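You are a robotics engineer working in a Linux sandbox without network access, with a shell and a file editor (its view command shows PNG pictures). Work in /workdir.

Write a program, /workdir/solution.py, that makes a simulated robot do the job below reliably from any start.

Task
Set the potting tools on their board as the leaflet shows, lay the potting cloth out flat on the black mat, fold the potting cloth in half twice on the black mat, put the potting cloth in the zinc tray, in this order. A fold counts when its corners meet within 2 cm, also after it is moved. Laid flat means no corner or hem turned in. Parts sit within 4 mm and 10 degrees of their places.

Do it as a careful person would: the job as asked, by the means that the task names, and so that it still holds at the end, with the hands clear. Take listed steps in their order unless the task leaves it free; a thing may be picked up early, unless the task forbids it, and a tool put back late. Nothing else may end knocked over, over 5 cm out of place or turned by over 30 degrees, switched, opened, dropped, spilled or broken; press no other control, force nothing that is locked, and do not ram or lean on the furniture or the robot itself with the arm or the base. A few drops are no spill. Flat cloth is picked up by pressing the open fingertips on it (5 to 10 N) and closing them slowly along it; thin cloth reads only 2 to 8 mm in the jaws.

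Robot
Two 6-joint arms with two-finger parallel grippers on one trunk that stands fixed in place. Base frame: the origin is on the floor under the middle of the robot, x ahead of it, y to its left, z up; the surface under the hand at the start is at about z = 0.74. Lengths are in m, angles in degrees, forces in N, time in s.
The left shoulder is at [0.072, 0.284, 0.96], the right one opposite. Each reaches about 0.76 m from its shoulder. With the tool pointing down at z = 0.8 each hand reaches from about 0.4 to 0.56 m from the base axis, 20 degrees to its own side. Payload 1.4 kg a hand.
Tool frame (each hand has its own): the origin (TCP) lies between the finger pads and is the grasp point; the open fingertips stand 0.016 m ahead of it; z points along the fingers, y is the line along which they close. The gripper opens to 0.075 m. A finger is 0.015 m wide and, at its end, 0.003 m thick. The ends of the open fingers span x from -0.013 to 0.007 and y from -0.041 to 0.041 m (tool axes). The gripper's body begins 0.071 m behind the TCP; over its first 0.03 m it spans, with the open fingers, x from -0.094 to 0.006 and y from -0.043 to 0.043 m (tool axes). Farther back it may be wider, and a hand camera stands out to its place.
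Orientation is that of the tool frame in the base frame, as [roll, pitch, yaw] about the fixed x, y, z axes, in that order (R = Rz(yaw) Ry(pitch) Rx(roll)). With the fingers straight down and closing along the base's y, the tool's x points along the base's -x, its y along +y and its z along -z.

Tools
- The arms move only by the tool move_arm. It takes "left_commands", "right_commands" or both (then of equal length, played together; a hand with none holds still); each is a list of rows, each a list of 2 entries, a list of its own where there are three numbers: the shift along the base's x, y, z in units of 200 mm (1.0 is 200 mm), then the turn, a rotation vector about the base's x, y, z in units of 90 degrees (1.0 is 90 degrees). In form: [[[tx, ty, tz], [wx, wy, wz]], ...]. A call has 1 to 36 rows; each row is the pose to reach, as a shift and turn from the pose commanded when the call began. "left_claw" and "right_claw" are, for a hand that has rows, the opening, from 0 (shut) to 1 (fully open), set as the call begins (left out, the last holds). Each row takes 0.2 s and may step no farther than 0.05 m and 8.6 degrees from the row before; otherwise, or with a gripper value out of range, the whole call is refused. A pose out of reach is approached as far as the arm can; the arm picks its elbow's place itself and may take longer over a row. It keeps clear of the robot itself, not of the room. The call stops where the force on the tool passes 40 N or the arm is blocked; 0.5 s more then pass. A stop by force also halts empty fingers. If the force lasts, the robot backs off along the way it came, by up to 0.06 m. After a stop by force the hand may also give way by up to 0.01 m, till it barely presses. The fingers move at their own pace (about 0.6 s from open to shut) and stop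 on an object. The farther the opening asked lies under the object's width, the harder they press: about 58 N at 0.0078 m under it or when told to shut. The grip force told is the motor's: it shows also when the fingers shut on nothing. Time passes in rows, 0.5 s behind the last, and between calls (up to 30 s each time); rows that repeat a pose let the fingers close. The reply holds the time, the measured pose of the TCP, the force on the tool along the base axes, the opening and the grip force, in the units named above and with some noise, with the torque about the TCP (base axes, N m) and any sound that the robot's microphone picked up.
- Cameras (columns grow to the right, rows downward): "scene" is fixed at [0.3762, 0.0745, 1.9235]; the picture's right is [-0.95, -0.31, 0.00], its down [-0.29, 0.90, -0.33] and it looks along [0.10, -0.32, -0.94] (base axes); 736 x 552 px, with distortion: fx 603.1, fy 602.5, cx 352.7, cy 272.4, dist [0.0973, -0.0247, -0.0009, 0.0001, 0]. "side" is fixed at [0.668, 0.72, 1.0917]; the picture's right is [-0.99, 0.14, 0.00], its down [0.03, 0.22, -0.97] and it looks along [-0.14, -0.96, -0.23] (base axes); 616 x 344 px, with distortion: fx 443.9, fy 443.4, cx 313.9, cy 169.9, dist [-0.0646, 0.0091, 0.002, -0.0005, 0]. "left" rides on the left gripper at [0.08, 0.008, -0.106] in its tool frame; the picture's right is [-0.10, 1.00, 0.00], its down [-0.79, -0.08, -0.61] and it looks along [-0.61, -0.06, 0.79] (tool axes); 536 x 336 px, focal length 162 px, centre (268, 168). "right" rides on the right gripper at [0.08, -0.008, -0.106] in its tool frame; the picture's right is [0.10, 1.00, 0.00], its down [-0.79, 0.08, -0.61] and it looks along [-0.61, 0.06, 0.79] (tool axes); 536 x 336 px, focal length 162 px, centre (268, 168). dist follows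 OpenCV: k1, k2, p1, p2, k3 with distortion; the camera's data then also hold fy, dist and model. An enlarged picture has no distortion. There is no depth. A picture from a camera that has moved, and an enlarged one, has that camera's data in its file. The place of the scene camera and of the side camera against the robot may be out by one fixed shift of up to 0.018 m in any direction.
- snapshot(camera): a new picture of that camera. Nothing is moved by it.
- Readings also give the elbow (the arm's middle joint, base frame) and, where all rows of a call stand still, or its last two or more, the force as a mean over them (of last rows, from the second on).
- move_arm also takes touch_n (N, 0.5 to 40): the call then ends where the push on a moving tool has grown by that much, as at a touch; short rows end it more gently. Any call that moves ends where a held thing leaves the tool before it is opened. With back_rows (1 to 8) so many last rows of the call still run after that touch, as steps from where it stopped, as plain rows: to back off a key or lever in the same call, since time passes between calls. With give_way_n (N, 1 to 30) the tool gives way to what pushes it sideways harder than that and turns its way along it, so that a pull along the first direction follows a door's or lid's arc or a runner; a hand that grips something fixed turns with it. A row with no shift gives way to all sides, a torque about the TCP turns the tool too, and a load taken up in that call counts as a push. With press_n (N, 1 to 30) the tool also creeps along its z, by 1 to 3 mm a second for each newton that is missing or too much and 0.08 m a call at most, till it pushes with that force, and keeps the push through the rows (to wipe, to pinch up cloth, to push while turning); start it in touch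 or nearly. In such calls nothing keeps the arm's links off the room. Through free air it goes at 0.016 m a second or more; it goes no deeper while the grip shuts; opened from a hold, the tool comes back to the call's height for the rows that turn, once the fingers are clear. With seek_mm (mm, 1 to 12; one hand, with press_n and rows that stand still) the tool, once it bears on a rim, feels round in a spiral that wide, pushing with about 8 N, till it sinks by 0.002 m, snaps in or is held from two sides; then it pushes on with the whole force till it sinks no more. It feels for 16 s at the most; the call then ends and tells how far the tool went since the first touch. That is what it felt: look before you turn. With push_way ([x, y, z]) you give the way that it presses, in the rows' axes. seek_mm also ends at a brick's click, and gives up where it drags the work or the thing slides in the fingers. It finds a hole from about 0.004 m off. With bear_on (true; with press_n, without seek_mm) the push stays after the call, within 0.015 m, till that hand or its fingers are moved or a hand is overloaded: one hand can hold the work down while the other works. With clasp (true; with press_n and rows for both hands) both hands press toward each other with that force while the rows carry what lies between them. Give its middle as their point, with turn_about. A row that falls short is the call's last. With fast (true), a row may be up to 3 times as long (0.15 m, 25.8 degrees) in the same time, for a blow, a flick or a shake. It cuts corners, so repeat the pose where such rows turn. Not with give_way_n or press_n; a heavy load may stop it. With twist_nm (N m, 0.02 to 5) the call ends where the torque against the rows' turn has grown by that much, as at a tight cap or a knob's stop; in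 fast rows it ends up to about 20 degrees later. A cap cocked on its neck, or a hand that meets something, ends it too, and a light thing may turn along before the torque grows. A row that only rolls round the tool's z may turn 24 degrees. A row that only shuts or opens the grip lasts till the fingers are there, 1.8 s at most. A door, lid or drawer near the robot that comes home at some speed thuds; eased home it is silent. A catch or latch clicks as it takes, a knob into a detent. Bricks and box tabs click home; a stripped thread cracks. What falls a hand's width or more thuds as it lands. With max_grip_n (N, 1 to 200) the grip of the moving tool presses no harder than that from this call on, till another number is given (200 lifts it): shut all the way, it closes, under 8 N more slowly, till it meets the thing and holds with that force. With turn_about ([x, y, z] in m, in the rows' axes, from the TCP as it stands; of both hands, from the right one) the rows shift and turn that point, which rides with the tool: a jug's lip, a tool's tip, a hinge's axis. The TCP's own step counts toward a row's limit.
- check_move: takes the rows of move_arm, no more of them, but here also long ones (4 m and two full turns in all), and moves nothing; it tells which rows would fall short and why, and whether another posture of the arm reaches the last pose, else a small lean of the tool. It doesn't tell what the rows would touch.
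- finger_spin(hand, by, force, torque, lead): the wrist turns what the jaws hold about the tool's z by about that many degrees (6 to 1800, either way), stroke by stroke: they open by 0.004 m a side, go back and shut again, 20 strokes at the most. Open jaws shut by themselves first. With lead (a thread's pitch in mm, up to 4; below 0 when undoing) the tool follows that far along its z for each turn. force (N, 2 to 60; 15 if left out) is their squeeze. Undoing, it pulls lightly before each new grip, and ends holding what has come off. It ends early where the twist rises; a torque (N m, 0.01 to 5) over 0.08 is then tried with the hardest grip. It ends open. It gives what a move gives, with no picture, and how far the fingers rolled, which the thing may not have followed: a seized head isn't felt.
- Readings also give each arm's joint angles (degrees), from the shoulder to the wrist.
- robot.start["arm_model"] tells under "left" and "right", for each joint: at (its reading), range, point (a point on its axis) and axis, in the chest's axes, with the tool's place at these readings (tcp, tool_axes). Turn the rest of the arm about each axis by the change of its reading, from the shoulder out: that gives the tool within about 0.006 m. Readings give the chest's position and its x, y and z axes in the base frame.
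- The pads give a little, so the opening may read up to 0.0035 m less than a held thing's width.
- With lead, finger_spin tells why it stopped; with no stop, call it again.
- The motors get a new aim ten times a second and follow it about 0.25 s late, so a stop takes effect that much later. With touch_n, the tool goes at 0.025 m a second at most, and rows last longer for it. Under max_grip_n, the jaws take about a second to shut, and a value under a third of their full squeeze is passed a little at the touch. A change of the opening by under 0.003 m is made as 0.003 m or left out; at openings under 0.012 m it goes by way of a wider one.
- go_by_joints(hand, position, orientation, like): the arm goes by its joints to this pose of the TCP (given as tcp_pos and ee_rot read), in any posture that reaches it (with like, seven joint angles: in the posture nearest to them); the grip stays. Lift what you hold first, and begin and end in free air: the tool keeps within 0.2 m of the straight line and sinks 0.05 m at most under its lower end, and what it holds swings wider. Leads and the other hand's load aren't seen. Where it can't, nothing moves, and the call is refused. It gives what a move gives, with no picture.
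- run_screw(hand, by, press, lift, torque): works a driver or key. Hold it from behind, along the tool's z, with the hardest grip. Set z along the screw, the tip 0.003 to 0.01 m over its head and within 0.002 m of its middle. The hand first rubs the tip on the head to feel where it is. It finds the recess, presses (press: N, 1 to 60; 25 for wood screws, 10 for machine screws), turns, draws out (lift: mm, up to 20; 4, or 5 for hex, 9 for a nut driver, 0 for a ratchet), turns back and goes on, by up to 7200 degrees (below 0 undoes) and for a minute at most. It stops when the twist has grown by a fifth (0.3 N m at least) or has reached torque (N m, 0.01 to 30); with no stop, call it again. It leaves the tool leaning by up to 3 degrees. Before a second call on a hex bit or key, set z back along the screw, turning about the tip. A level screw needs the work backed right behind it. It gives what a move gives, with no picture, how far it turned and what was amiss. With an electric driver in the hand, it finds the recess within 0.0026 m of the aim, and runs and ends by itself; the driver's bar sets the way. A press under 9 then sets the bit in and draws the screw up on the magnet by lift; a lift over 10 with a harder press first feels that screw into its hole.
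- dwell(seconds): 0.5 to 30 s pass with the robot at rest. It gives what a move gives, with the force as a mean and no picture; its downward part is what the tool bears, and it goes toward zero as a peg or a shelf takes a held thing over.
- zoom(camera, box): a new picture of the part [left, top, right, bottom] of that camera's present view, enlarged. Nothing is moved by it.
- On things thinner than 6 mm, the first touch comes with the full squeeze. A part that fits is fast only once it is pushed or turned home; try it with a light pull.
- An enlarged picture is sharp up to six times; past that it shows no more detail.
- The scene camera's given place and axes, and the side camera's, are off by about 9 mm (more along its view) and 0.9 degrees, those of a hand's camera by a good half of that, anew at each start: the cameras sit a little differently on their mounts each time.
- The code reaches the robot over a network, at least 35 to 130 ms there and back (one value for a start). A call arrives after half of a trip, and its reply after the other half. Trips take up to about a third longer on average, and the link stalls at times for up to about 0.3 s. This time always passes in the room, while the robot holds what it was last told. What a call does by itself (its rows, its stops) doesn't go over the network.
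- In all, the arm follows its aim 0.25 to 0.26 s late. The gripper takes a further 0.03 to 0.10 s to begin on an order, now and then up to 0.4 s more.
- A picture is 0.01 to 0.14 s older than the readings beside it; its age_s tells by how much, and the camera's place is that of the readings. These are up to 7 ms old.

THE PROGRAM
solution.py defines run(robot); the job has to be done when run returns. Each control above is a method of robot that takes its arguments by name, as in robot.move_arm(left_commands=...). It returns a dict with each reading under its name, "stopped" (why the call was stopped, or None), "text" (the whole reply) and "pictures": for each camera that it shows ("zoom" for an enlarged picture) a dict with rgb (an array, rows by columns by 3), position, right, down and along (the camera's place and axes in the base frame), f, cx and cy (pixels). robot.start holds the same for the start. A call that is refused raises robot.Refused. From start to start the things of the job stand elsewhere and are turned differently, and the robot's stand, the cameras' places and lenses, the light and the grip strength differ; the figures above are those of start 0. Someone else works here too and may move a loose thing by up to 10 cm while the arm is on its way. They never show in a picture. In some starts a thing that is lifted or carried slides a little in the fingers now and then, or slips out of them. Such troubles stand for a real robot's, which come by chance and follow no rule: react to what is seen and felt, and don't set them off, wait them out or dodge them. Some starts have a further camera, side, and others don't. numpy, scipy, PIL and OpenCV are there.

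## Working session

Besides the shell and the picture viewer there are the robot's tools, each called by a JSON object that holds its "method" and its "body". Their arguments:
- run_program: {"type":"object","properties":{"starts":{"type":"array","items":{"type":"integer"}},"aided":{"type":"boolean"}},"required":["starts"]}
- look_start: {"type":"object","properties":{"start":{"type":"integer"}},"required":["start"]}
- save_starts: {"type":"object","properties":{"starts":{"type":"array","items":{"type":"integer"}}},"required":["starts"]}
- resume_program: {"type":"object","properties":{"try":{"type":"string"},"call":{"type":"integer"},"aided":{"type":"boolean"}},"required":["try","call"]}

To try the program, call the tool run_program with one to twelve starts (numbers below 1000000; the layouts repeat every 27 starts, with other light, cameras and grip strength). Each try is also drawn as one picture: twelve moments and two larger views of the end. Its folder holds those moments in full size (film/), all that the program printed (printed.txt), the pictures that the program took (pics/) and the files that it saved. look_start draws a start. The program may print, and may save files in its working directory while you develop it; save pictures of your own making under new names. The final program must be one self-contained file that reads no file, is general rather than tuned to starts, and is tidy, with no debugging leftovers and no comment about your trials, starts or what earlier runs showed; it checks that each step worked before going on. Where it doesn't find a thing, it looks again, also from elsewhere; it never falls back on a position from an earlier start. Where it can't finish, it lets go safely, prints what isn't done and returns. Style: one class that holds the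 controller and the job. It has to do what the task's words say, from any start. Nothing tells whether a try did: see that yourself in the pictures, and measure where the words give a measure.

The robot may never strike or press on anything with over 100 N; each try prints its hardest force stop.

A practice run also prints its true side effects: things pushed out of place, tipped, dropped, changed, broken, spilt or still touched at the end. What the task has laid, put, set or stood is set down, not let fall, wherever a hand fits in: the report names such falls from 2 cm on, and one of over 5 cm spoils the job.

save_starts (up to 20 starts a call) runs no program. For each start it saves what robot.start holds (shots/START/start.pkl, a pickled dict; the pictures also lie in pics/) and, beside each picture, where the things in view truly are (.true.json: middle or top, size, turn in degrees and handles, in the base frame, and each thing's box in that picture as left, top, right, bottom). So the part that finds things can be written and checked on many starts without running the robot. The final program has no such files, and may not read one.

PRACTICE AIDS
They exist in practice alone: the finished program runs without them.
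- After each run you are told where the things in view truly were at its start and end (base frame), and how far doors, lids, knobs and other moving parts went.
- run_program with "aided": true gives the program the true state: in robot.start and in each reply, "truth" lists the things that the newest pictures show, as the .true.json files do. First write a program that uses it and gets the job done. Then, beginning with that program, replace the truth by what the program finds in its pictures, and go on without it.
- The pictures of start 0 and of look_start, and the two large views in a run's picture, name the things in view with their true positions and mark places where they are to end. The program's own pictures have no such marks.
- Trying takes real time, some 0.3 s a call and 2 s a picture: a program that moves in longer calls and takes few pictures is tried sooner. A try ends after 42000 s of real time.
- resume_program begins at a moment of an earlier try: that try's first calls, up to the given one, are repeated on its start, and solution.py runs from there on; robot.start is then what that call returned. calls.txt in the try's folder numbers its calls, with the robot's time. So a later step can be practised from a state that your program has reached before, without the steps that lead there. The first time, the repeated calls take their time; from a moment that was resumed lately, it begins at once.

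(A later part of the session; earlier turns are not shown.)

```bash
cd /workdir && sed -n 260,490p src/k_items.py
```

```text
    def relay_places(self, item, tip):
        """Poses at which an item, so tipped, can be set down on free ground, and their costs."""
        spots = lift_to(self.ground.origin + 0.01 * np.argwhere(self.ground.room[::3, ::3] > 0.035) * 3, MAT_Z + item.rest)
        spots = spots[np.max([np.linalg.norm(spots - SHOULDER[h], axis=1) for h in HANDS], 0) < 0.72]
        S = level_poses(spots, np.radians(np.arange(0, 360, 20)))
        room = map_value(self.ground, self.ground.room, placed(S @ tip, item.bulk[::3])).min(1, initial=1)
        return S[room > 0.015], 25 * np.maximum(0.06 - room[room > 0.015], 0)

    def easiest_grasps(self, hand, S, grasps, ends, costs):
        """For each of the poses, which grasp looks easiest between there and its end pose, and a rough cost of that."""
        best = np.argsort(costs)[:14]
        T = S[:, None] @ grasps[best]
        q, slack = self.angles_for(hand, T)
        slack = np.minimum(slack, self.angles_for(hand, pose(p=0.08 * UP) @ T)[1])
        swing = np.abs(q - self.angles_for(hand, ends[best] @ grasps[best])[0]) @ [0.5, 0.3, 0.3, 0.1, 0.3, 0.15]
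        cost = costs[best] + swing + 5 * np.maximum(0.25 - slack, 0) + 50 * (slack < 0.03)
        return best[cost.argmin(1)], cost.min(1)

    def plan_move(self, item, holder=None, grasp=None, relay_cost=2.0, turning=False):
        """The best next move of an item: into its seat, or to a place from where it can be brought there; or None.

        An item that has toppled or rolled over is set down so turned that it comes to rest nearer to the right way up;
        where no hand can raise it as it lies, it is first only turned."""
        P, seat, roll = self.poses[item.name], self.board @ item.seat, np.sign(self.rolls.get(item.name, 0))
        righting = shifted(rolled(-0.66 * roll), 0.002 * UP) if roll else np.eye(4) if stands(P) else NEARLY_RAISED
        righting = pose(TOPPLED, (item.width / 2 - item.rest) * UP) if turning else righting
        grasps = grasp[None] if holder else item.grasps if stands(P) else item.turning if turning else item.raising
        takes = {h: self.best_tilts(h, item, P, grasps) for h in HANDS} if holder is None else {holder: (np.zeros(1), P[None])}
        S, ground = self.relay_places(item, righting)
        usual = next(other for other in KIT if other.name == item.name)
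        tipped, onward = S @ righting, usual.grasps
        gives = {h: self.best_tilts(h, usual, seat, onward, 90) for h in HANDS}
        if turning and len(S):
            gives = {h: self.best_places(h, item, S[::5] @ NEARLY_RAISED, ground[::5], item.raising) for h in HANDS}
            S, onward = tipped, item.raising
        moves = []

        def least():
            return min([m.cost for m in moves] + [50])

        def consider(hand, k, target, cost, final):
            if cost < least():
                way, more = self.plan_lift(hand, item, takes[hand][1][k], target, grasps[k])
                moves.append(NS(hand=hand, grasp=grasps[k], start=takes[hand][1][k], target=target, way=way, final=final, cost=cost + more))

        for hand, (cost, _) in takes.items() if stands(P) and not roll and item is usual else ():
            more, ends = gives[hand] if holder is None else self.best_tilts(hand, item, seat, grasps, 90)
            for k in np.argsort(cost + more)[:8]:
                consider(hand, k, ends[k], (cost + more)[k], True)
        for first, second in [(a, b) for a in takes for b in HANDS if len(S) and takes[a][0].min() + gives[b][0].min() + relay_cost < least()]:
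            i, a = self.easiest_grasps(first, tipped, grasps, *takes[first][::-1])
            k, b = self.easiest_grasps(second, S, onward, *gives[second][::-1])
            order = np.argsort(a + b + ground)
            order = order[np.sort(np.unique(S[order, :2, 3].round(3), axis=0, return_index=True)[1])][:60]
            cost = (relay_cost + ground[order] + takes[first][0][i[order]] + gives[second][0][k[order]]
                    + self.access_cost(first, item, tipped[order], grasps[i[order]]) + self.access_cost(second, usual, S[order], onward[k[order]]))
            for c, n in sorted(zip(cost, order))[:6]:
                if c < least():
                    consider(first, i[n], tipped[n], c + self.plan_lift(second, item, S[n], gives[second][1][k[n]], onward[k[n]])[1], False)
        if least() >= 50 and not (stands(P) or turning):
            return self.plan_move(item, holder, grasp, relay_cost, True)
        return min((m for m in moves if m.cost < 50), key=lambda m: m.cost, default=None)

    # ------------------------------------------------------------ moving a tool

    def holds(self, hand, item):
        return max(item.width - 0.011, 0.001) < self.gap(hand) < item.width + 0.005

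    def lose_item(self, hand, item, T):
        """Opens the hand and draws it back from a tool pose; how the item lies is no longer known."""
        P = self.poses[item.name]
        self.poses[item.name] = flat_pose(*P[:2, 3], float(self.floor_under(P[:3, 3])) + item.rest, heading(P[:, 0]))
        if not item.upright:
            self.rolls[item.name] = 0
        self.work_jaws([hand], item.opening)
        self.follow({hand: [T @ STAND_OFF, self.hover_over(hand, T)]}, 0.03, still=0)

    def feel_floor(self, hand, item, T):
        """Touches the ground beside a flat item; gives the tool pose put right in height, or None if a finger stands on something."""
        P = self.poses[item.name]
        clear = item.rest - item.depth if self.floor_under(P[:3, 3]) < P[2, 3] - 0.006 else 0.0005
        for depth in (clear + 0.007, clear + 0.014):
            self.follow({hand: [shifted(T, -depth * UP)]}, 0.006, free=False)
            sunk = T[2, 3] - self.where(hand)[2, 3]
            if sunk < depth - 0.003:
                break
        log('   floor %.1f of %.1f' % (sunk * 1e3, depth * 1e3), self.reading[hand + '_ft_force'])  # DEV
        return shifted(T, (clear - sunk) * UP) if sunk > clear - 0.008 else None

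    def approach_item(self, item, move):
        """Looks at an item from close by; gives the tool pose that grips it, or None."""
        hand, tilt = move.hand, inverse(self.poses[item.name]) @ move.start
        T = move.start @ move.grasp
        self.travel(hand, self.hover_over(hand, T), item.opening, still=0)
        for count in range(3):
            self.follow({hand: [T @ STAND_OFF]}, 0.03, still=3)
            P, cam = self.look_at_item(hand, item, self.poses[item.name])
            if P is None:
                self.decoys.append((item.name, self.poses.pop(item.name)))
                break
            change, self.poses[item.name] = pose_change(self.poses[item.name], P), P
            steady = norm(change[0]) < 0.012 and norm(change[1]) < 0.1
            if not steady and self.access_cost(hand, item, (P @ tilt)[None], move.grasp[None])[0] > 50:
                break
            T = P @ tilt @ move.grasp
            if steady or count == 2:
                self.check_roll(hand, item, P, cam)
                return T
        self.follow({hand: [self.hover_over(hand, T)]}, 0.03, still=0)
        return None

    def pick_item(self, item, move):
        """Grips an item; gives the tool's pose in the item's frame, or None."""
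        hand, T = move.hand, self.approach_item(item, move)
        if T is None:
            return None
        self.handled.add(item.name)
        near = T @ pose(p=-(0.035 if item.upright else 0.02) * UP)
        stopped = self.follow({hand: [near]}, 0.02)
        self.settle(hand, near, 0.0015, 2)
        goal = None if stopped else T if item.upright else self.feel_floor(hand, item, T)
        if goal is not None and not self.follow({hand: [goal]}, 0.01):
            self.settle(hand, goal, 0.002 if item.upright else 0.0012, 2)
            reached = self.where(hand)
            self.work_jaws([hand], 0, 2, max_grip_n=item.force)
            log('   grip', hand, self.gap(hand), np.round(pose_change(goal, reached) @ T[:3, :3] * [[1e3], [57.3]], 1).tolist())  # DEV
            if self.holds(hand, item):
                return move.grasp @ pose(p=(inverse(goal) @ reached)[:3, 3] * [1, 0, 1])
        self.lose_item(hand, item, T)
        return None

    def lower_item(self, hand, item, T):
        """Lowers the held item until it rests; tells whether it came down as far as this tool pose."""
        above = shifted(T, (0.018 if item.upright else 0.012) * UP)
        self.follow({hand: [above]}, 0.015)
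        if self.holds(hand, item):
            self.settle(hand, above, 0.0012, 5)
        if self.holds(hand, item):
            self.follow({hand: [shifted(T, -0.005 * UP)]}, 0.007, free=False, still=2)
        log('   down', np.round(pose_change(T, self.where(hand)) * [[1e3], [57.3]], 1).tolist(), self.reading[hand + '_ft_force'])  # DEV
        left = self.where(hand)[:3, 3] - T[:3, 3]
        if item.upright:
            return left[2] + 0.5 * max(norm(left[:2]) - 0.002, 0) < 0.0055
        return left[2] < 0.007 and norm(left[:2]) < (0.004 if left[2] < 0.0025 else 0.0025)

    def deliver(self, item, move, grasp):
        """Carries the held item where the move takes it and sets it down; gives the move made, or None if the item is lost on the way."""
        hand, ways = move.hand, [(move.way[:1], 0.015, 1), (move.way[1:], 0.04, 4)]
        for attempt in range(9):
            for way, step, still in ways:
                if self.holds(hand, item):
                    self.follow({hand: way}, step, still=still)
            if not self.holds(hand, item):
                break
            grasp, target = self.look_in_hand(hand, item, grasp), move.target
            seat = self.look_at_seat(hand, item) if move.final else self.board @ item.seat
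            if seat is not None or attempt == 8:
                target = target if seat is None else seat @ inverse(self.board @ item.seat) @ target
                if (self.lower_item(hand, item, target @ grasp) or not move.final or attempt == 8) and self.holds(hand, item):
                    self.release(hand, item, target, target @ grasp, move.final)
                    return move
            ways = [([shifted(target @ grasp, 0.025 * UP)], 0.015, 3)]
            if seat is None or attempt % 3 == 2:
                self.poses[item.name] = self.where(hand) @ inverse(grasp)
                self.track_furniture(self.picture("scene"))
                move = self.plan_move(item, hand, grasp) or NS(**{**vars(move), "way": move.way[-1:]})
                ways.append((move.way, 0.03, 4))
        log('   LOST', self.gap(hand))  # DEV
        self.poses[item.name] = self.where(hand) @ inverse(grasp)
        self.lose_item(hand, item, self.where(hand))
        return None

    def release(self, hand, item, target, T, final):
        """Lets the item slide home between the loosened fingers, then opens them and draws them back."""
        if self.rolls.get(item.name):
            T = shifted(T, 0.009 * UP - 0.008 * np.sign(T[2, 1]) * unit(T[:3, 1] * [1, 1, 0]))
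            self.follow({hand: [T]}, 0.005, claws={hand: 0.045}, free=False)
        else:
            for gap in (item.width + 0.001, item.opening)[item.upright:]:
                self.work_jaws([hand], gap)
        self.poses[item.name] = flat_pose(*target[:3, 3], heading(target[:, 0])) if stands(target) else target
        self.follow({hand: [T @ pose(p=-0.02 * UP)]}, 0.01, still=0)
        self.follow({hand: [T @ STAND_OFF]}, 0.025, still=3 * final)
        if final and self.sits_well(hand, item):
            self.seated.add(item.name)
        elif item.name in self.rolls and not final:
            self.rolls[item.name] = 0
        self.follow({hand: [self.hover_over(hand, T)]}, 0.03, still=0)

    def choose_hold(self, item, relay_cost):
        """An item as it is held for its next move, and that move or None."""
        for held in [item] + [NS(**{**vars(item), **hold}) for hold in item.other_holds]:
            move = self.plan_move(held, relay_cost=relay_cost)
            if move:
                return held, move
        return item, None

    def bring_item(self, item):
        """Brings an item into its seat, by way of places on the table where no one grasp serves from end to end."""
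        for relays in range(6 * (item.name in self.poses)):
            held, move = self.choose_hold(item, 2.0 + 2 * relays)
            log('MOVE', item.name, move and dev_move(move), 't %.0f' % self.reading['clock'], '' if held is item else held.grasps[3][0, 3])  # DEV
            if move is None:
                self.draw_near(item)
                break
            self.park([OTHER[move.hand]])
            roll, grasp = self.rolls.get(item.name), self.pick_item(held, move)
            if grasp is not None and (roll or item.name in self.rolls):
                self.poses[item.name] = self.where(move.hand) @ inverse(grasp)
                move = self.plan_move(held, move.hand, grasp) or move
            move = None if grasp is None else self.deliver(held, move, grasp)
            if move is None or move.final or not stands(move.start):
                break
        log('=====', item.name, item.name in self.seated, dev_seat(self, item))  # DEV

    def set_tools(self):
        """Seats the items in the order of the leaflet's steps; tells whether the last look finds all of them at their seats."""
        tries = {item.name: 0 for item in KIT}
        while True:
            self.review([item for item in KIT if tries[item.name] < 7])
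            waiting = [item for item in KIT if item.name not in self.seated and tries[item.name] < 7]
            if not waiting:
                return all(item.name in self.poses and norm((self.poses[item.name] - self.board @ item.seat)[:3, 3]) < 0.01 for item in KIT)
            item = min(waiting, key=lambda item: (item.step + 2 * max(tries[item.name] - 4, 0), tries[item.name]))
            tries[item.name] += 1
            if item.name not in self.poses and tries[item.name] % 3 == 0:
                self.look_around(item)
            self.bring_item(item)
```

```bash
cd /workdir && sed -n 229,245p runs/088_start109/dev.txt | cut -c1-200; sed -n 257,276p runs/088_start109/dev.txt | cut -c1-200; sed -n 289,300p runs/088_start109/dev.txt | cut -c1-200; grep -n "white fork" runs/088_start109/dev.txt | cut -c1-150 | uniq -f1
```

```text
MOVE yellow rake right relay cost 4.9 lean -0 h 0.855 to [0.28 0.01] t 646 
   look right 0.80 0.81 [ 2.2 -1.2 -0.8] err [-4 -3  0] -0 tilt 0
   floor 6.3 of 12.0 [-0.9, 0.5, 3.9]
   grip right 0.0172 [[-0.0, 0.4, 1.3], [0.0, 0.1, -0.1]]
   in hand 0.66 0.65 [[-2.4, -0.0, 1.6], [-0.0, -1.2, 0.2]] err [-6  2  5] 0 tilt 0
   down [[0.6, 2.2, 4.0], [0.3, -0.2, -0.1]] [-1.2, -0.3, 5.3]
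MOVE yellow rake left seat cost 2.3 lean 8 h 0.829 to [0.36 0.61] t 678 
   look left 0.94 0.91 [ 0.7 -2.8 -0.1] err [-5 -2  0] -0 tilt 0
   floor 4.4 of 12.0 [0.0, 1.1, 10.1]
   grip left 0.0172 [[0.6, 0.3, 1.0], [-0.0, 0.0, -0.1]]
   [stop] 497 stopped in row 1 (left hand): the held thing left the tool; the comman
   LOST 0.0016
===== yellow rake False TRUE [434.  438.8 -15.8] -112 tilt 179
   board share 0.78 [-0.  0.]
   stay twine spool 0.57 [-0. -1.  0.] 0 err [-4 -1  0] -176 tilt 0
   stay purple dibber 0.49 [ 1.  2. -0.] 0 err [-3  1  0] 0 tilt 0
   stay blue brush 0.49 [ 1.  1. -0.] -4 err [-3 -1  1] -3 tilt 0
MOVE red spade right relay cost 3.8 lean -0 h 0.819 to [ 0.31 -0.11] t 711 
   look right 0.82 0.78 [-0.4 -2.3 -1.2] err [-4 -5 -1] 0 tilt 0
   floor 4.7 of 12.0 [-1.1, 0.8, 4.0]
   grip right 0.0172 [[0.2, -3.5, -0.7], [0.0, -0.2, -0.4]]
   in hand 0.95 0.91 [[-1.5, 0.4, -0.2], [-0.0, 2.6, 0.3]] err [-4  0  0] 0 tilt 1
   down [[0.4, -1.1, -0.1], [0.4, -0.5, 0.4]] [-1.6, -0.5, 4.3]
MOVE red spade left seat cost 1.6 lean -0 h 0.828 to [0.34 0.65] t 747 
   look left 0.75 0.83 [-0.9 -1.4  0.6] err [-5  0  1] -0 tilt 0
   floor 4.9 of 12.0 [-0.6, -0.9, 8.4]
   grip left 0.0172 [[0.3, 0.4, -0.0], [-0.1, -0.0, 0.2]]
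   in hand 0.73 0.59 [[0.4, -0.8, 0.7], [-0.0, 0.4, -0.1]] err [-4  1  2] -0 tilt 1
   seat 0.74 161 [-0.1  0.4  0.  -2.2  2.3  0.8] sd [0.5 0.3 0.8]
   down [[1.0, 0.3, 2.3], [0.3, -0.1, -0.1]] [0.2, 1.0, 5.3]
   seat 0.74 211 [ 0.   0.4 -0.1 -2.3  3.4  1.7] sd [0.6 0.3 0.8]
   sits 0.84 0.62 [[-1.4, -0.2, -0.5], [-0.2, -0.5, 0.3]] TRUE [-1.2 -0.2 -0.8] -0 tilt 0
===== red spade True TRUE [-1.2 -0.2 -0.8] -0 tilt 0
   board share 0.77 [ 0.1 -0. ]
   stay twine spool 0.55 [-0. -1.  0.] 0 err [-4 -1  0] -176 tilt 0
   stay purple dibber 0.54 [ 2.  1. -0.] -1 err [-2 -1  0] -1 tilt 0
   stay blue brush 0.49 [ 0.  1. -0.] 1 err [-3  0  1] 1 tilt 0
MOVE yellow rake left seat cost 2.3 lean 8 h 0.829 to [0.36 0.61] t 793 
   look left 0.94 0.87 [ 0.6  2.1 -0. ] err [-5 -3  2] 0 tilt 179
   look left 0.56 0.50 [-4.7 -1.1  0.3] err [-10  -4   2] 1 tilt 179
   roll None [101.  91.  85.  89.  91.  91.  90. 104.] err [-5 -3  2] 0 tilt 179
   floor 3.0 of 12.0 [-0.8, 0.8, 10.1]
   grip left 0.0172 [[0.2, 0.4, 1.8], [-0.0, 0.3, -0.3]]
   in hand 0.76 0.56 [[-1.6, -0.3, -5.9], [0.0, -2.2, -0.4]] err [-6  3 10] 1 tilt 177
   seat 0.71 135 [ 0.   0.4  0.1 -1.9  3.8  0.8] sd [0.5 0.3 0.5]
   down [[1.9, 1.5, 4.7], [0.3, -0.2, 0.0]] [0.1, 0.1, 4.7]
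   seat 0.82 196 [ 0.1  0.3  0.3 -1.1  4.3  1.5] sd [0.4 0.3 0.6]
   sits 0.87 0.68 [[-2.4, 0.2, 0.2], [-0.4, -0.5, -0.1]] TRUE [-0.9  0.6 -2.8] -1 tilt 176
===== yellow rake True TRUE [-0.9  0.6 -2.8] -1 tilt 176
12:   seek white fork 0.71 True err [-8 -4  0] 1 tilt 0
85:MOVE white fork right relay cost 5.9 lean -0 h 0.801 to [0.28 0.07] t 392 
91:MOVE white fork left seat cost 3.3 lean 16 h 0.829 to [0.43 0.51] t 425 
100:===== white fork True TRUE [ 0.5 -1.3  0.2] -0 tilt 0
104:   stay white fork 0.34 [-1.  2. -0.] -1 err [-4  0  0] -1 tilt 0
125:   stay white fork 0.29 [-5.  0. -0.] -1 err [-8 -2  0] -2 tilt 0
126:   seek white fork 0.29 True err [-8 -2  0] -2 tilt 0
127:   seek white fork 0.41 True err [-246   67  -14] 56 tilt 0
128:   seek white fork 0.51 True err [226  80 -14] 60 tilt 0
137:MOVE white fork None t 547 
138:===== white fork False TRUE [ 0.5 -1.3  0.2] -0 tilt 0
143:   stay white fork 0.47 [ 0. -0. -0.] 0 err [226  80 -14] 61 tilt 0
144:   seek white fork 0.47 True err [226  80 -14] 61 tilt 0
145:   seek white fork 0.51 True err [226  81 -14] 60 tilt 0
155:MOVE white fork None t 547 
156:===== white fork False TRUE [ 0.5 -1.3  0.2] -0 tilt 0
160:   stay white fork 0.49 [ 0. -0. -0.] 0 err [226  80 -14] 60 tilt 0
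161:   seek white fork 0.49 True err [341 179 -14] -4 tilt 0
163:   seek white fork 0.50 True err [339 178 -14] -4 tilt 0
172:MOVE white fork None t 547 
173:===== white fork False TRUE [ 0.5 -1.3  0.2] -0 tilt 0
178:   stay white fork 0.48 [ 0. -0. -0.] 0 err [339 178 -14] -4 tilt 0
179:   seek white fork 0.48 True err [339 178 -14] -4 tilt 0
181:   seek white fork 0.49 True err [226  80 -14] 61 tilt 0
190:MOVE white fork None t 547 
191:===== white fork False TRUE [ 0.5 -1.3  0.2] -0 tilt 0
196:   stay white fork 0.48 [-0.  0. -0.] -2 err [226  81 -14] 59 tilt 0
197:   seek white fork 0.52 True err [339 178 -14] -4 tilt 0
199:   seek white fork 0.52 True err [403 221 -14] -7 tilt 0
306:MOVE white fork None t 835 
307:===== white fork False TRUE [ 0.5 -1.3  0.2] -0 tilt 0
313:MOVE white fork None t 835 
314:===== white fork False TRUE [ 0.5 -1.3  0.2] -0 tilt 0
```

```bash
cd /workdir && sed -n 1,175p src/f_items.py; grep -n "def roll_scores" -A22 src/f_items.py; grep -n "def dev_pic" -A6 exp/ilib.py; ls runs/088_start109 | grep -i rake
```

```text
# ---------------------------------------------------------------- the potting tools

def lathed(profile, sides=32):
    """Corner points of a body turned about z; the profile lists heights and radii in mm."""
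    angles = (np.arange(sides) + 0.5) * 2 * math.pi / sides
    return np.array([[r * math.cos(a), r * math.sin(a), z] for z, r in profile for a in angles]) / 1000


def lying(points):
    return points[:, [2, 0, 1]]


def flat_head(outline, thick):
    """Corner points of a tool's head from half of its outline, in mm."""
    return np.array([[x, s * y, z * thick / 2] for x, y in outline for s in (1, -1) for z in (1, -1)]) / 1000


def wires(*lines):
    """Convex pieces of wire along polylines, in mm."""
    return [np.vstack([box_corners(p, 1.1) for p in ends]) / 1000 for line in lines for ends in zip(line, line[1:])]


def stands(T):
    return T[2, 2] > 0.5


def spout_turned(cam, T):
    """A bottle's pose turned half round if its spout shows better, as a dark line, on the other side."""
    def darkness(P):
        middle = project(cam, apply(P, np.linspace(SPOUT[:6].mean(0), SPOUT[6:].mean(0), 8)[3:] - BOTTLE_GRIP * UP))
        across = unit((middle[-1] - middle[0])[::-1] * [1, -1]) * 0.001 * cam.f[0] / norm(P[:3, 3] - cam.T[:3, 3])
        tones = np.log(sample(cam.image, middle + np.arange(-6, 7)[:, None, None] * across).mean(2) + 8)
        line, sides = tones[4:9].min(0), np.minimum(tones[:3].max(0), tones[-3:].max(0))
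        return (np.clip(sides - line, 0, 0.8) - 0.5 * line).mean()

    return max(T, slid(T, [0, 0, math.pi]), key=darkness)


def head_turned(cam, T):
    """A tool's pose turned end for end if its shaft shows at the other end of the handle."""
    def streaks(P):
        strip = apply(P, box_grid((0.051, 0), (0.008, 0.012), 0.001)).reshape(17, -1, 3)
        return np.abs(np.diff(np.log(sample(cam.image, project(cam, strip)).mean((0, 2)) + 8))).sum()

    return max(T, slid(T, [0, 0, math.pi]), key=streaks)


def kit_item(name, seat, parts, **traits):
    """A thing made of convex (colour, points) parts; the first is the one by which it is found."""
    item = NS(name=name, seat=pose(p=seat), parts=[NS(colour=c, points=p) for c, p in parts], solids=[], **traits)
    points = []
    for part in item.parts:
        low, high = part.points.min(0), part.points.max(0)
        half = (high - low) / 2
        radius = half[:2].min() * item.upright
        item.solids.append(solid(pose(p=low + half), half - [radius, radius, 0], radius))
        lattice = np.array(list(itertools.product(*(np.linspace(a, b, math.ceil((b - a) / 0.02) + 1) for a, b in zip(low, high)))))
        points.append(lattice - np.maximum(distance_to(item.solids[-1], lattice), 0)[:, None]
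                      * np.array([unit((p - low - half) * [1, 1, 0]) for p in lattice]))
    item.bulk = np.concatenate(points)
    return item


def upright(name, step, well, parts, grip_height, width, force, pointed=lambda cam, T: T):
    """A round thing; its frame lies on its axis, at the height where it is gripped."""
    grasps = [pose(R, 0.003 * R[:, 0]) for yaw in np.radians(np.arange(0, 360, 15))
              for R in (hand_axes(yaw, lean) for lean in np.radians([-26, -14, 0, 12, 24, 33, 41, 47, 52]))]
    raising = [pose(TOPPLED.T @ hand_axes(math.pi * (lean > 0), lean)) for lean in np.radians([-33, -29, -25, 34, 38, 42, 46])]
    turning = [pose(TOPPLED.T @ hand_axes(yaw, lean)) for yaw in (0, math.pi) for lean in np.radians([-24, -12, 0, 12, 24, 36])]
    parts = [(colour, points - grip_height * UP) for colour, points in parts]
    return kit_item(name, [*well, grip_height - WELL_DEPTH], parts, step=step, upright=True, rest=grip_height, width=width, force=force,
                    opening=width + 0.014, sway=0.17, grasps=np.array(grasps), raising=np.array(raising), turning=np.array(turning),
                    tilts=np.eye(4)[None], pointed=pointed, other_holds=[])


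def tool_hold(x, width, depth):
    """How a lying tool is gripped this far from the middle of its handle, with the fingertips so deep under its axis."""
    grasps = [pose(R, [x, 0, abs(R[2, 0]) * 0.006 - depth] - R @ FINGERTIP) for yaw in (0, math.pi)
              for R in (hand_axes(yaw, lean) for lean in np.radians(np.arange(-24, 41, 8)))]
    return {"grasps": np.array(grasps), "width": width, "opening": 1.15 * width + 0.0083, "depth": depth}


def hand_tool(name, step, head, blade, eighths=(0, 1, -1, 2), head_colour="grey+black", neck=0.004):
    """A tool with an eight-sided handle; its frame lies in the middle of that, with x toward its head.

    Its blade shows by which of these eighths of a turn it lies rolled over. Its other holds serve where something lies
    against it, or where a hand only reaches it askew, so that the closing fingers have to turn it."""
    tag = name.split()[0]
    others = [tool_hold(-0.026, 0.018, 0.004), tool_hold(0.03, 0.018, 0.004), tool_hold(0.05, neck, 0.0065)]
    others += [{**tool_hold(0.0, 0.018, 0.004), "opening": gap, "tilts": np.array([pose(turn(a * UP)) for a in (-skew, skew)])}
               for skew, gap in ((0.5, 0.046), (0.95, 0.07))]
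    parts = [("pale" if tag == "white" else tag, lying(lathed([(-39, 7), (-36, 9.74), (36, 9.74), (39, 7)], 8)))]
    parts += [(head_colour, head[0])] + [(None, points) for points in head[1:]]
    tilts = [pose(turn([a, 0, 0]), [0, -0.009 * a, 0.011 * abs(a)]) for a in np.radians([0, -7, 7, -13, 13, -18, 18])]
    return kit_item(name, [SLOT_X, TAGS[tag] + 0.001, 0.009 - SLOT_DEPTH], parts, step=step, upright=False, rest=0.009, force=25,
                    sway=0.42, tilts=np.array(tilts), pointed=head_turned, other_holds=others, **tool_hold(0.008, 0.018, 0.004),
                    blade=NS(parts=[NS(colour=head_colour, points=points) for points in blade]), eighths=eighths)


def shaft(end):
    return lying(lathed([(41, 1.9), (end, 1.9)], 8))


WELL_DEPTH, SLOT_DEPTH = 0.012, 0.006
RIB, RIB_WIDTH = np.array([SLOT_X - 0.024, -0.009, -0.004]), 0.02
BOTTLE_GRIP = 0.061
TOPPLED, NEARLY_RAISED = turn([0, math.pi / 2, 0]), pose(turn([0, 0.19, 0]), 0.003 * UP)
BRISTLES = flat_head([(62, 8), (99, 11), (102, 0)], 5)
SPOUT = np.vstack([lying(lathed([(1, 2)], 6)) + [0, 0, 0.1145], lying(lathed([(19, 1.8)], 6)) + [0, 0, 0.1235]])
# The number after each name is its step on the leaflet.
KIT = [
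    upright("air blower", 2, (0.041, 0.136), [
        ("orange", lathed([(13, 17), (18, 20.3), (23, 22.5), (30, 24.2), (39, 24.6), (48, 24.0), (55, 21.5), (73, 7.3)])),
        ("black", lathed([(0, 17.5), (13, 17.5)])), ("black", lathed([(73, 7.3), (82, 3)], 12)),
        ("black", lathed([(82, 3), (111, 1.7)], 8))], 0.046, 0.049, 10),
    upright("squeeze bottle", 2, (-0.043, 0.136), [
        ("grey", lathed([(0, 19.5), (2.5, 21), (64, 21), (80, 11)])), ("black", lathed([(80, 11), (91, 11), (97, 3)], 16)),
        ("black", lathed([(97, 2), (112, 2)], 6)), ("black", SPOUT)], BOTTLE_GRIP, 0.042, 10, spout_turned),
    upright("twine spool", 3, (0.041, 0.066), [
        ("tan", lathed([(45, 19), (50, 19)])), ("tan", lathed([(5, 17.7), (45, 17.7)])), ("tan", lathed([(0, 19), (5, 19)]))],
        0.036, 0.036, 16),
    upright("powder tub", 3, (-0.043, 0.066), [
        ("green", lathed([(36.3, 25), (46, 25), (47, 24)])), ("green+grey", lathed([(0, 23), (2, 23.8), (36.3, 24.2)]))],
        0.036, 0.05, 14),
    hand_tool("white fork", 4, [shaft(72), flat_head([(72, 7), (107, 7)], 2)], [flat_head([(71, 2), (76, 7), (106, 6.3)], 2)]),
    hand_tool("purple dibber", 4, [shaft(90), shaft(103)], [], (0,)),
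    hand_tool("blue brush", 5, [BRISTLES, flat_head([(39, 8), (62, 8)], 6)], [BRISTLES], head_colour="wood+tan", neck=0.016),
    hand_tool("yellow rake", 5, [shaft(74), flat_head([(74, 13), (104, 13)], 18) + [0, 0, 0.003]],
              wires(*([(76, 0, 0), (87, y, 0), (100, y, 0), (104, y, 10)] for y in (-10, 0, 10))), (0, 1, -1, 2, -2, 3, -3, 4)),
    hand_tool("red spade", 5, [shaft(59), flat_head([(60, 11), (106, 11)], 3)], [flat_head([(61, 11), (93, 11), (107, 2.5)], 2)]),
]


def convex_outline(cam, T, part):
    """The part's corner points that make its outline in this camera, in order, and their pixels."""
    pixels = project(cam, apply(T, part.points)).astype(np.float32)
    hull = cv2.convexHull(pixels, returnPoints=False)[:, 0]
    return part.points[hull], pixels[hull]


def silhouette(cam, T, item, step=0.0025):
    """The stretches of an item's coloured parts' outlines that its other parts leave in view."""
    eye = apply(inverse(T), cam.T[:3, 3])
    outlines = [convex_outline(cam, T, part) for part in item.parts]
    edges = []
    for part, (corners, _) in zip(item.parts, outlines):
        if part.colour is None:
            continue
        sides = np.roll(corners, -1, 0) - corners
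        lengths = np.linalg.norm(np.cross(sides, unit(corners[0] - eye)), axis=1) + 1e-9
        at = np.arange(step / 2, lengths.sum(), step)
        k = np.searchsorted(lengths.cumsum(), at)
        points = corners[k] + sides[k] * (1 - (lengths.cumsum()[k] - at) / lengths[k])[:, None]
        tangents, normals = sides[k] / np.linalg.norm(sides[k], axis=1)[:, None], np.cross(sides[k], points - eye)
        normals /= (np.linalg.norm(normals, axis=1) * np.sign(((points - part.points.mean(0)) * normals).sum(1)))[:, None]
        beside, shown = project(cam, apply(T, points + 0.0008 * normals)), np.ones(len(points), bool)
        for other, (_, hull) in zip(item.parts, outlines):
            in_front = norm(other.points.mean(0) - eye) < norm(part.points.mean(0) - eye)
            if other is not part and (in_front or (other.colour or "-")[:5] == part.colour[:5]):
                shown &= [cv2.pointPolygonTest(hull, tuple(u), False) < 0 for u in beside.tolist()]
        edges.append(edge(points[shown], normals[shown], part.colour, tangents=tangents[shown]))
    return [e for e in edges if len(e.points)]


def outline_scores(cam, edges, poses, depth):
    """How well an outline shows at each of the poses, judged at this depth on either side of it."""
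    total, weight = np.zeros(len(poses)), 1e-9
    for e in edges:
        image, rarity = likeness(cam, e.inside), np.exp(4 * (e.normals @ e.normals.T - 1)).sum(1) ** -0.8
        rarity *= math.sqrt(len(rarity)) / rarity.sum() * (1 if e is edges[0] else 0.6)
        weight += rarity.sum()
        for i in range(0, len(poses), 8000):
            inner, outer = (project(cam, placed(poses[i:i + 8000], e.points + s * depth * e.normals)) for s in (-1, 1))
241:def roll_scores(cam, item, T):
242-    """How sharply the outline of a tool's blade shows for each of the ways in which the tool may lie."""
243-    scores = []
244-    for P in (T @ rolled(k * math.pi / 4) for k in item.eighths):
245-        edges, poses = silhouette(cam, P, item.blade, 0.001), poses_round(P, T[:3, :3], [0, 0, 0.02, 0.002, 0, 0], [0, 0, 0.004, 0.001, 0, 0])
246-        inner, outer = (sample(cam.image, project(cam, placed(poses, np.vstack([e.points + depth * e.normals for e in edges]))))
247-                        for depth in (-0.0004, 0.0004))
248-        step = np.linalg.norm((inner - outer) / (inner + outer + 60), axis=2)
249-        scores.append((step / (step + 0.1)).mean(1).max())
250-    return np.array(scores)
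251-
252-
253-def squashed(item, closing, gap):
254-    """An item as it looks when jaws that close along this axis of its own have pressed it to their gap."""
255-    main, by = item.parts[0], min(0.0, (gap + 0.001) / item.width - 1)
256-    main = NS(colour=main.colour, points=main.points + by * np.outer(main.points @ closing, closing))
257-    return NS(**{**vars(item), "parts": [main] + item.parts[1:]})
258-
259-
260-def pale_bar(cam, poses):
261-    """How clearly a handle shows at each of the poses that is lighter or warmer than the ground on all its sides."""
262-    if "warmth" not in cam.maps:
263-        cam.maps["warmth"] = cv2.blur(cam.tones[..., 2] + 2 * (cam.tones[..., 0] - cam.tones[..., 1]), (3, 3))
16:def dev_pic(j,kind,cam,it,P):
17-    if not getattr(j,'keep',0): return
18-    d=slim(cam);d['rgb']=cv2.imencode('.png',cam.rgb)[1];d['covered']=np.packbits(cam.covered)
19-    pickle.dump(dict(kind=kind,cam=d,item=it.name,P=P,truth=dict(j.robot.truth),board=j.board,poses=dict(j.poses),gains=j.gains,tools={h:j.where(h) for h in HANDS}),open('p_%03d_%s.pkl'%(len(PICS),kind),'wb'));PICS.append(kind)
20-def dev_area(j,cam,it,places,best):
21-    if it.name in j.handled and best: k=getattr(j,'keep',0);j.keep=1;dev_pic(j,'area',cam,it,best.pose);j.keep=k
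```

```bash
cd /workdir && ls runs/088_start109/pics | tail -50 | grep png | tr '\n' ' '; grep -n "zoom" runs/088_start109/calls.txt | tail -22 | cut -c1-120
```

```text
622_zoom.png 623_zoom.png 624_zoom.png 625_zoom.png 626_zoom.png 627_zoom.png 628_zoom.png 632_zoom.png 634_zoom.png 642_zoom.png 643_left.png 651_left.png 652_zoom.png 656_scene.png 657_zoom.png 658_zoom.png 659_scene.png 660_zoom.png 661_zoom.png 662_scene.png 663_zoom.png 664_zoom.png 666_scene.png 680_scene.png 681_scene.png 571:571 793.5 s zoom
572:572 793.7 s zoom
573:573 793.9 s zoom
574:574 794.0 s zoom
575:575 794.2 s zoom
576:576 794.3 s zoom
577:577 794.5 s zoom
578:578 794.6 s zoom
579:579 794.8 s zoom
580:580 795.0 s zoom
581:581 795.1 s zoom
582:582 795.4 s zoom
586:586 803.7 s zoom
588:588 806.0 s zoom
596:596 821.5 s zoom
606:606 831.1 s zoom
610:610 835.4 s zoom
611:611 835.8 s zoom
613:613 836.5 s zoom
614:614 836.9 s zoom
616:616 837.6 s zoom
617:617 838.1 s zoom
```

```bash
cd /workdir && python - <<'E'
from PIL import Image
d='runs/088_start109/pics/'
W=Image.new('RGB',(1400,450))
for i,n in enumerate(['632','634','642','652']):
    im=Image.open(d+n+'_zoom.png');im.thumbnail((350,450));W.paste(im,(i*350,0))
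W.save('tmp/m.png')
E
```

```text
(no output)
```

View /workdir/tmp/m.png

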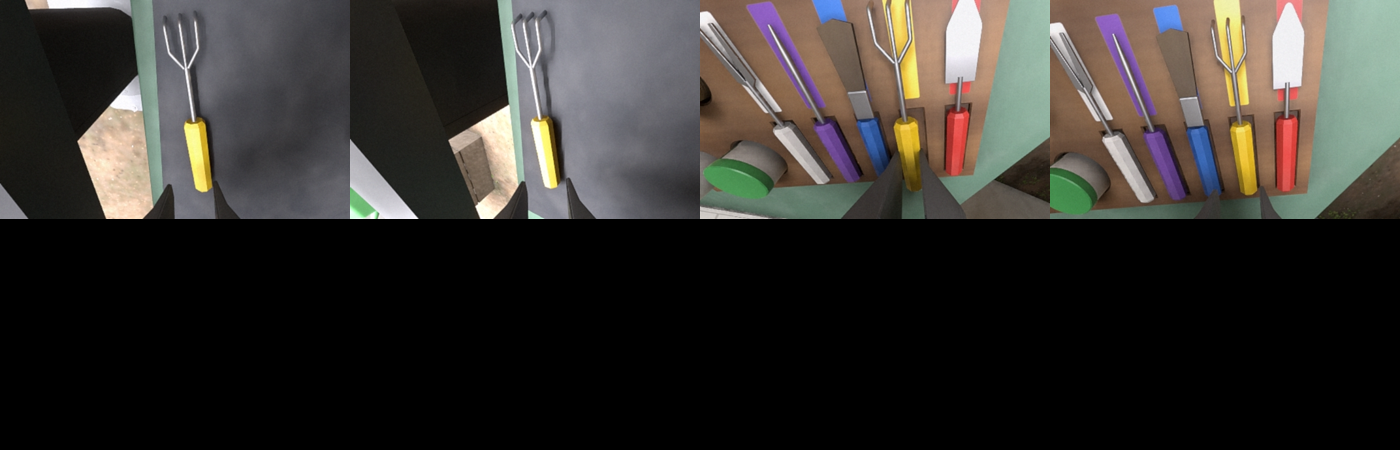

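```bash
cd /workdir && grep -ln "roll_scores" t*.py; ls runs/*/p_*look.pkl runs/*/p_*sits.pkl | wc -l; cat $(grep -ln "roll_scores" t*.py | tail -1); cat runs/088_start109/pics/632_zoom.json; grep -n "def poses_round" -A8 src/f_items.py; grep -n "def rolled" -A4 src/f_items.py
```

```text
t59.py
t60.py
616
exec(open('t59.py').read().split("if __name__")[0])
S=[]
for f in sorted(glob.glob('runs/033*/p_*_look.pkl')+glob.glob('runs/033*/p_*_sits.pkl')):
    d=pickle.load(open(f,'rb'));it=next(i for i in KIT if i.name==d['item'])
    if it.upright or len(it.eighths)<2 or norm((true_item(it,d['truth'])-d['P'])[:2,3])>.022: continue
    c,d=pload(f);del c.tones;S.append((c,it,d['P'],d['truth'][NAMES[it.name]]['tilt']>20))
for DD in (.0004,.0007):
  for n,FF in (('sqrt',np.sqrt),('lin',lambda x:x),('sat.1',lambda x:x/(x+.1))):
    R={}
    for c,it,P,t in S:
        s=roll_scores(c,it,P);R.setdefault((it.name,t),[]).append(round(100*math.log(s[0]/s[1:7].max())))
    print(DD,n,{k[0][-5:]+'*'*k[1]:(sorted(v)[:3],int(np.median(v))) for k,v in R.items()})
{"position": [0.2321, 0.1159, 0.9213], "right": [0.9937, 0.1104, -0.0191], "down": [0.0891, -0.6756, 0.7319], "along": [0.0679, -0.729, -0.6812], "f": 306.0, "cx": 311.4, "cy": 317.1, "age_s": 0.042}180:def poses_round(T, axes, ranges, steps):
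181-    """A lattice of poses round one: turns about its origin, then shifts, along the axes."""
182-    counts = [round(r / s) if s else 0 for r, s in zip(ranges, steps)]
183-    v = np.array(list(itertools.product(*(range(-n, n + 1) for n in counts)))) * steps
184-    poses = np.tile(T, (len(v), 1, 1))
185-    poses[:, :3, :3] = Rotation.from_rotvec(v[:, :3] @ axes.T).as_matrix() @ T[:3, :3]
186-    poses[:, :3, 3] += v[:, 3:] @ axes.T
187-    return poses
188-
237:def rolled(angle):
238-    return pose(turn([angle, 0, 0]))
239-
240-
241-def roll_scores(cam, item, T):
```

```bash
cd /workdir && cat t59.py | head -30; cat > t134.py <<'E'
exec(open('t59.py').read().split("if __name")[0])
L=[]
for f in sorted(glob.glob('runs/*/p_*_look.pkl')+glob.glob('runs/*/p_*_sits.pkl')):
    d=pickle.load(open(f,'rb'))
    if d['item']=='yellow rake' and 'yellow mini rake' in d['truth']: L.append((f,d['truth']['yellow mini rake']['tilt']))
pickle.dump(L,open('tmp/rakes.pkl','wb'));print(len(L),[(f[5:-4],t) for f,t in L if t>20])
E
python t134.py; grep -h "  roll " runs/*/dev.txt | cut -c1-110 | awk 'length($0)>65' | tail -30
```

```text
exec(open('dev.py').read());exec(open('exp/ilib.py').read())
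import time
def pload(f):
    d=pickle.load(open(f,'rb'));c=dict(d['cam']);c['rgb']=cv2.imdecode(c['rgb'],1);h,w=c['rgb'].shape[:2];c['covered']=np.unpackbits(c['covered'])[:h*w].reshape(h,w)
    hand=min(HANDS,key=lambda h:norm(d['tools'][h][:3,3]-c['T'][:3,3]));return cam_from(c,d['gains'][hand]),d
if __name__=='__main__':
  R={};ims=[]
  for f in sorted(sum((glob.glob(p+'/p_*_look.pkl')+glob.glob(p+'/p_*_sits.pkl') for p in sys.argv[1:]),[])):
    d=pickle.load(open(f,'rb'));it=next(i for i in KIT if i.name==d['item'])
    if it.upright or len(it.eighths)<2: continue
    c,d=pload(f);s=roll_scores(c,it,d['P']);t=d['truth'][NAMES[it.name]]['tilt'];m=s[0]-s[1:].max();R.setdefault((it.name,t),[]).append(round(m*100))
    if m<.04 or t>20:
        print(f[5:],it.name,t,np.round(s*100));im=c.rgb.copy();P=d['P']@pose(turn([it.eighths[s.argmax()]*math.pi/4,0,0]))
        for e in silhouette(c,P,it.blade,.002): dots(im,project(c,apply(P,e.points)),(255,0,0))
        u=project(c,apply(P,[.08,0,0])).astype(int);im=cv2.getRectSubPix(im,(240,240),tuple(map(float,u)));cv2.putText(im,f[14:-4],(2,12),0,.45,(255,255,0));ims.append(im)
  for k,v in R.items(): print(k,sorted(v))
  ims=(ims+[ims[0]*0]*5)[:min(24,(len(ims)+5)//6*6)];save('tmp/m.png',np.vstack([np.hstack(ims[k:k+6]) for k in range(0,len(ims),6)]))
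142 [('033_start3/p_067_look', 45), ('033_start3/p_069_look', 45), ('033_start3/p_095_sits', 37), ('044_start32/p_075_look', 45), ('044_start32/p_077_look', 45), ('044_start32/p_078_look', 45), ('044_start37/p_113_look', 45), ('044_start37/p_114_look', 45), ('044_start37/p_116_look', 45), ('044_start37/p_117_look', 45), ('044_start37/p_118_look', 45), ('044_start37/p_120_look', 45), ('044_start37/p_121_look', 45), ('044_start37/p_122_look', 45), ('044_start37/p_124_look', 45), ('044_start37/p_125_look', 45), ('044_start37/p_126_look', 45), ('044_start37/p_128_look', 45), ('044_start37/p_129_look', 45), ('044_start37/p_130_look', 45), ('044_start37/p_132_look', 45), ('044_start37/p_133_look', 45), ('044_start37/p_134_look', 45), ('044_start37/p_138_look', 45), ('044_start37/p_139_look', 45), ('044_start37/p_140_look', 45), ('044_start37/p_142_look', 45), ('044_start37/p_143_look', 45), ('044_start37/p_145_look', 45), ('044_start37/p_146_look', 45), ('044_start37/p_148_look', 45), ('044_start37/p_149_look', 45), ('044_start37/p_150_look', 45), ('044_start37/p_152_look', 45), ('044_start37/p_153_look', 45), ('044_start37/p_156_look', 45), ('044_start37/p_157_look', 45), ('044_start37/p_159_look', 45), ('044_start37/p_160_look', 45), ('044_start37/p_161_look', 45), ('044_start37/p_163_look', 45), ('044_start37/p_164_look', 45), ('044_start37/p_165_look', 45), ('044_start37/p_167_look', 45), ('044_start37/p_168_look', 45), ('044_start37/p_169_look', 45), ('044_start37/p_171_look', 45), ('044_start37/p_172_look', 45), ('044_start37/p_173_look', 45), ('044_start37/p_175_look', 45), ('044_start37/p_176_look', 45), ('044_start37/p_177_look', 45), ('044_start37/p_181_look', 45), ('044_start37/p_182_look', 45), ('044_start37/p_183_look', 45), ('044_start37/p_185_look', 45), ('044_start37/p_186_look',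 45), ('044_start37/p_188_look', 45), ('044_start37/p_189_look', 45), ('044_start37/p_190_look', 45), ('044_start37/p_192_look', 45), ('044_start37/p_193_look', 45), ('044_start37/p_194_look', 45), ('044_start37/p_196_look', 45), ('044_start37/p_197_look', 45), ('044_start37/p_199_look', 45), ('044_start37/p_200_look', 45), ('044_start37/p_201_look', 45), ('044_start37/p_207_look', 45), ('044_start37/p_208_look', 45), ('044_start37/p_210_look', 90), ('044_start37/p_211_look', 90), ('044_start37/p_212_look', 90), ('044_start37/p_213_look', 90), ('044_start37/p_215_look', 45), ('044_start37/p_216_look', 45), ('044_start37/p_217_look', 45), ('044_start37/p_219_look', 45), ('044_start37/p_220_look', 45), ('044_start37/p_221_look', 45), ('044_start37/p_223_look', 45), ('044_start37/p_224_look', 45), ('044_start37/p_225_look', 45), ('044_start37/p_227_look', 45), ('044_start37/p_228_look', 45), ('044_start37/p_229_look', 45)]
   roll 3 [60. 60. 69. 70. 68. 71. 61. 61.] err [13  6  0] 3 tilt 0
   roll None [75. 53. 54. 53. 60. 56. 59. 72.] err [ 9 16  0] 2 tilt 0
   roll END s 39 z 14 [25, 22] [[-170 88 13] [-167 91 1] [-124 100 1] [-119 97 1]] MAX 53 [4.4, 3.7]
   roll mid s -19 z 95 [7, 15] [[-93 90 20] [-90 84 6] [-79 94 1] [-59 95 1]] MAX 39 [4.3, 3.7]
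   roll END s 49 z 15 [9, 15] [[-163 91 9] [-154 90 2] [-146 96 1] [-128 97 1]] MAX 36 [4.3, 3.7]
   roll s 22 z 127/185 [9, 8] [[-87 -29 2] [-85 -30 1] [-11 -33 2] [5 -26 1]] MAX 76 [4.7, 3.7]
   roll s 71 z 127/186 [9, 8] [[-84 -27 2] [-82 -28 1] [-40 -27 1] [-26 -17 1]] MAX 59 [4.7, 3.7]
   roll s 111 z 128/187 [9, 8] [[-78 -30 3] [-76 -31 1] [-36 -26 1] [-25 -14 1]] MAX 56 [4.7, 3.7]
   roll s 139 z 129/187 [9, 9] [[-83 -27 2] [-81 -29 1] [-41 -24 1] [-32 -13 1]] MAX 53 [4.7, 3.7]
   roll None [116. 104. 100. 114. 112. 102.  96. 111.] err [3 1 5] 0 tilt 0
   roll None [121. 103. 103. 115. 110. 107. 100. 115.] err [-4 -5  3] -1 tilt 0
   roll None [106.  93.  90. 107. 108.  87. 101. 107.] err [4 0 2] 0 tilt 0
   roll None [62. 37. 35. 63. 63. 36. 37. 59.] err [-6  7  0] 2 tilt 0
   roll -3 [62. 81. 56. 59. 65. 59. 82. 66.] err [12 13  7] 2 tilt 45
   roll 1 [ 90. 152.  86. 106. 100. 101. 139. 102.] err [15  7  9] 1 tilt 45
   roll 1 [ 66. 117.  63.  82.  68.  72.  88.  69.] err [13  4  8] 1 tilt 45
   roll None [106.  70.  71.  87.  82.  78.  75. 108.] err [13  2  2] 1 tilt 0
   roll None [101.  91.  85.  89.  91.  91.  90. 104.] err [-5 -3  2] 0 tilt 179
   roll None [113. 105.  94. 104. 104.  92.  95. 105.] err [6 2 3] -1 tilt 0
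   roll None [122.  92.  92. 112. 110.  97.  88. 119.] err [-6  4  1] 1 tilt 0
   roll 2 [ 83. 115.  78. 119. 108.  91. 103.  83.] err [-8  4  7] 0 tilt 45
   roll None [179. 129. 140. 156. 156. 145. 136. 173.] err [-10   3   2] 0 tilt 0
   roll None [95. 76. 84. 81. 89. 77. 75. 86.] err [-6 -4 -2] 0 tilt 0
   roll None [118.  99. 100. 109. 106. 103.  97. 113.] err [-8  2  1] -0 tilt 0
   roll -1 [49. 51. 77. 50. 58. 58. 51. 46.] err [7 1 6] -0 tilt 45
   roll None [85. 66. 64. 54. 63. 57. 68. 75.] err [ 8 -1 -1] 0 tilt 0
   roll None [46. 42. 46. 41. 44. 36. 40. 43.] err [8 1 6] -2 tilt 45
   roll None [85. 71. 75. 63. 67. 71. 67. 76.] err [ 9  2 -2] 1 tilt 0
   roll None [85. 61. 79. 56. 67. 73. 63. 75.] err [ 8  1 -1] 1 tilt 0
   roll None [84. 61. 79. 56. 69. 72. 63. 73.] err [ 8  0 -2] 0 tilt 0
```

```bash
cd /workdir && cat > t135.py <<'E'
exec(open('t59.py').read().split("if __name")[0])
RAKE=KIT[7]
def from_png(f,z):
    c=load(f);develop(c,colour_gain(c.rgb));m=(likeness(c,'yellow')>.5).astype(np.uint8);n,l,s,_=cv2.connectedComponentsWithStats(cv2.morphologyEx(m,cv2.MORPH_OPEN,np.ones((5,5))));best=None
    for k in 1+np.argsort(-s[1:,4])[:3]:
        p=on_plane(c,np.argwhere(l==k)[:,::-1],z);mid=p.mean(0);u=np.linalg.svd(p-mid,full_matrices=False)[2][0];t=(p-mid)@u;mid=mid+u*(t.max()+t.min())/2
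        for sg in (1,-1):
            P=flat_pose(*mid,heading(sg*u))
            for r in (.014,.005): fit=spot_item(c,RAKE,P,[.02,.03,9*r,r,r,.004]);P=fit.pose
            if best is None or fit.quality>best.quality: best=fit
    return c,best.pose
def samples():
    S=[(*from_png('runs/088_start109/pics/%s_zoom.png'%n,z),180,n) for n,z in (('632',.751),('634',.751),('652',.764))]
    for f,t in pickle.load(open('tmp/rakes.pkl','rb')):
        if t<10:
            c,d=pload(f);del c.tones
            if norm((true_item(RAKE,d['truth'])-d['P'])[:2,3])<.022: S.append((c,d['P'],0,f[5:-4]))
    return S
if __name__=='__main__':
    S=samples();print(len(S));ims=[]
    for c,P,t,n in S[:3]+S[3::6][:9]:
        u=project(c,apply(P,[.09,0,0]));r=.028*c.f[0]/norm(apply(P,[.09,0,0])-c.T[:3,3]);k=150/r
        im=cv2.warpAffine(c.rgb,np.array([[k,0,150-k*u[0]],[0,k,150-k*u[1]]]),(300,300),flags=cv2.INTER_CUBIC)
        for s,col in ((1,(255,0,0)),(-1,(0,255,0)),(0,(0,120,255))):
            for y in (-10,0,10): cv2.circle(im,tuple((150+k*(project(c,apply(P,np.array([100+4*abs(s),y,10*s])/1e3))-u)).astype(int).tolist()),2,col,-1)
        cv2.putText(im,'%s %d'%(n,t),(2,12),0,.45,(255,255,0));ims.append(im)
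    save('tmp/m.png',np.vstack([np.hstack(ims[k:k+4]) for k in range(0,len(ims)//4*4,4)]))
E
python t135.py
```

```text
59
```

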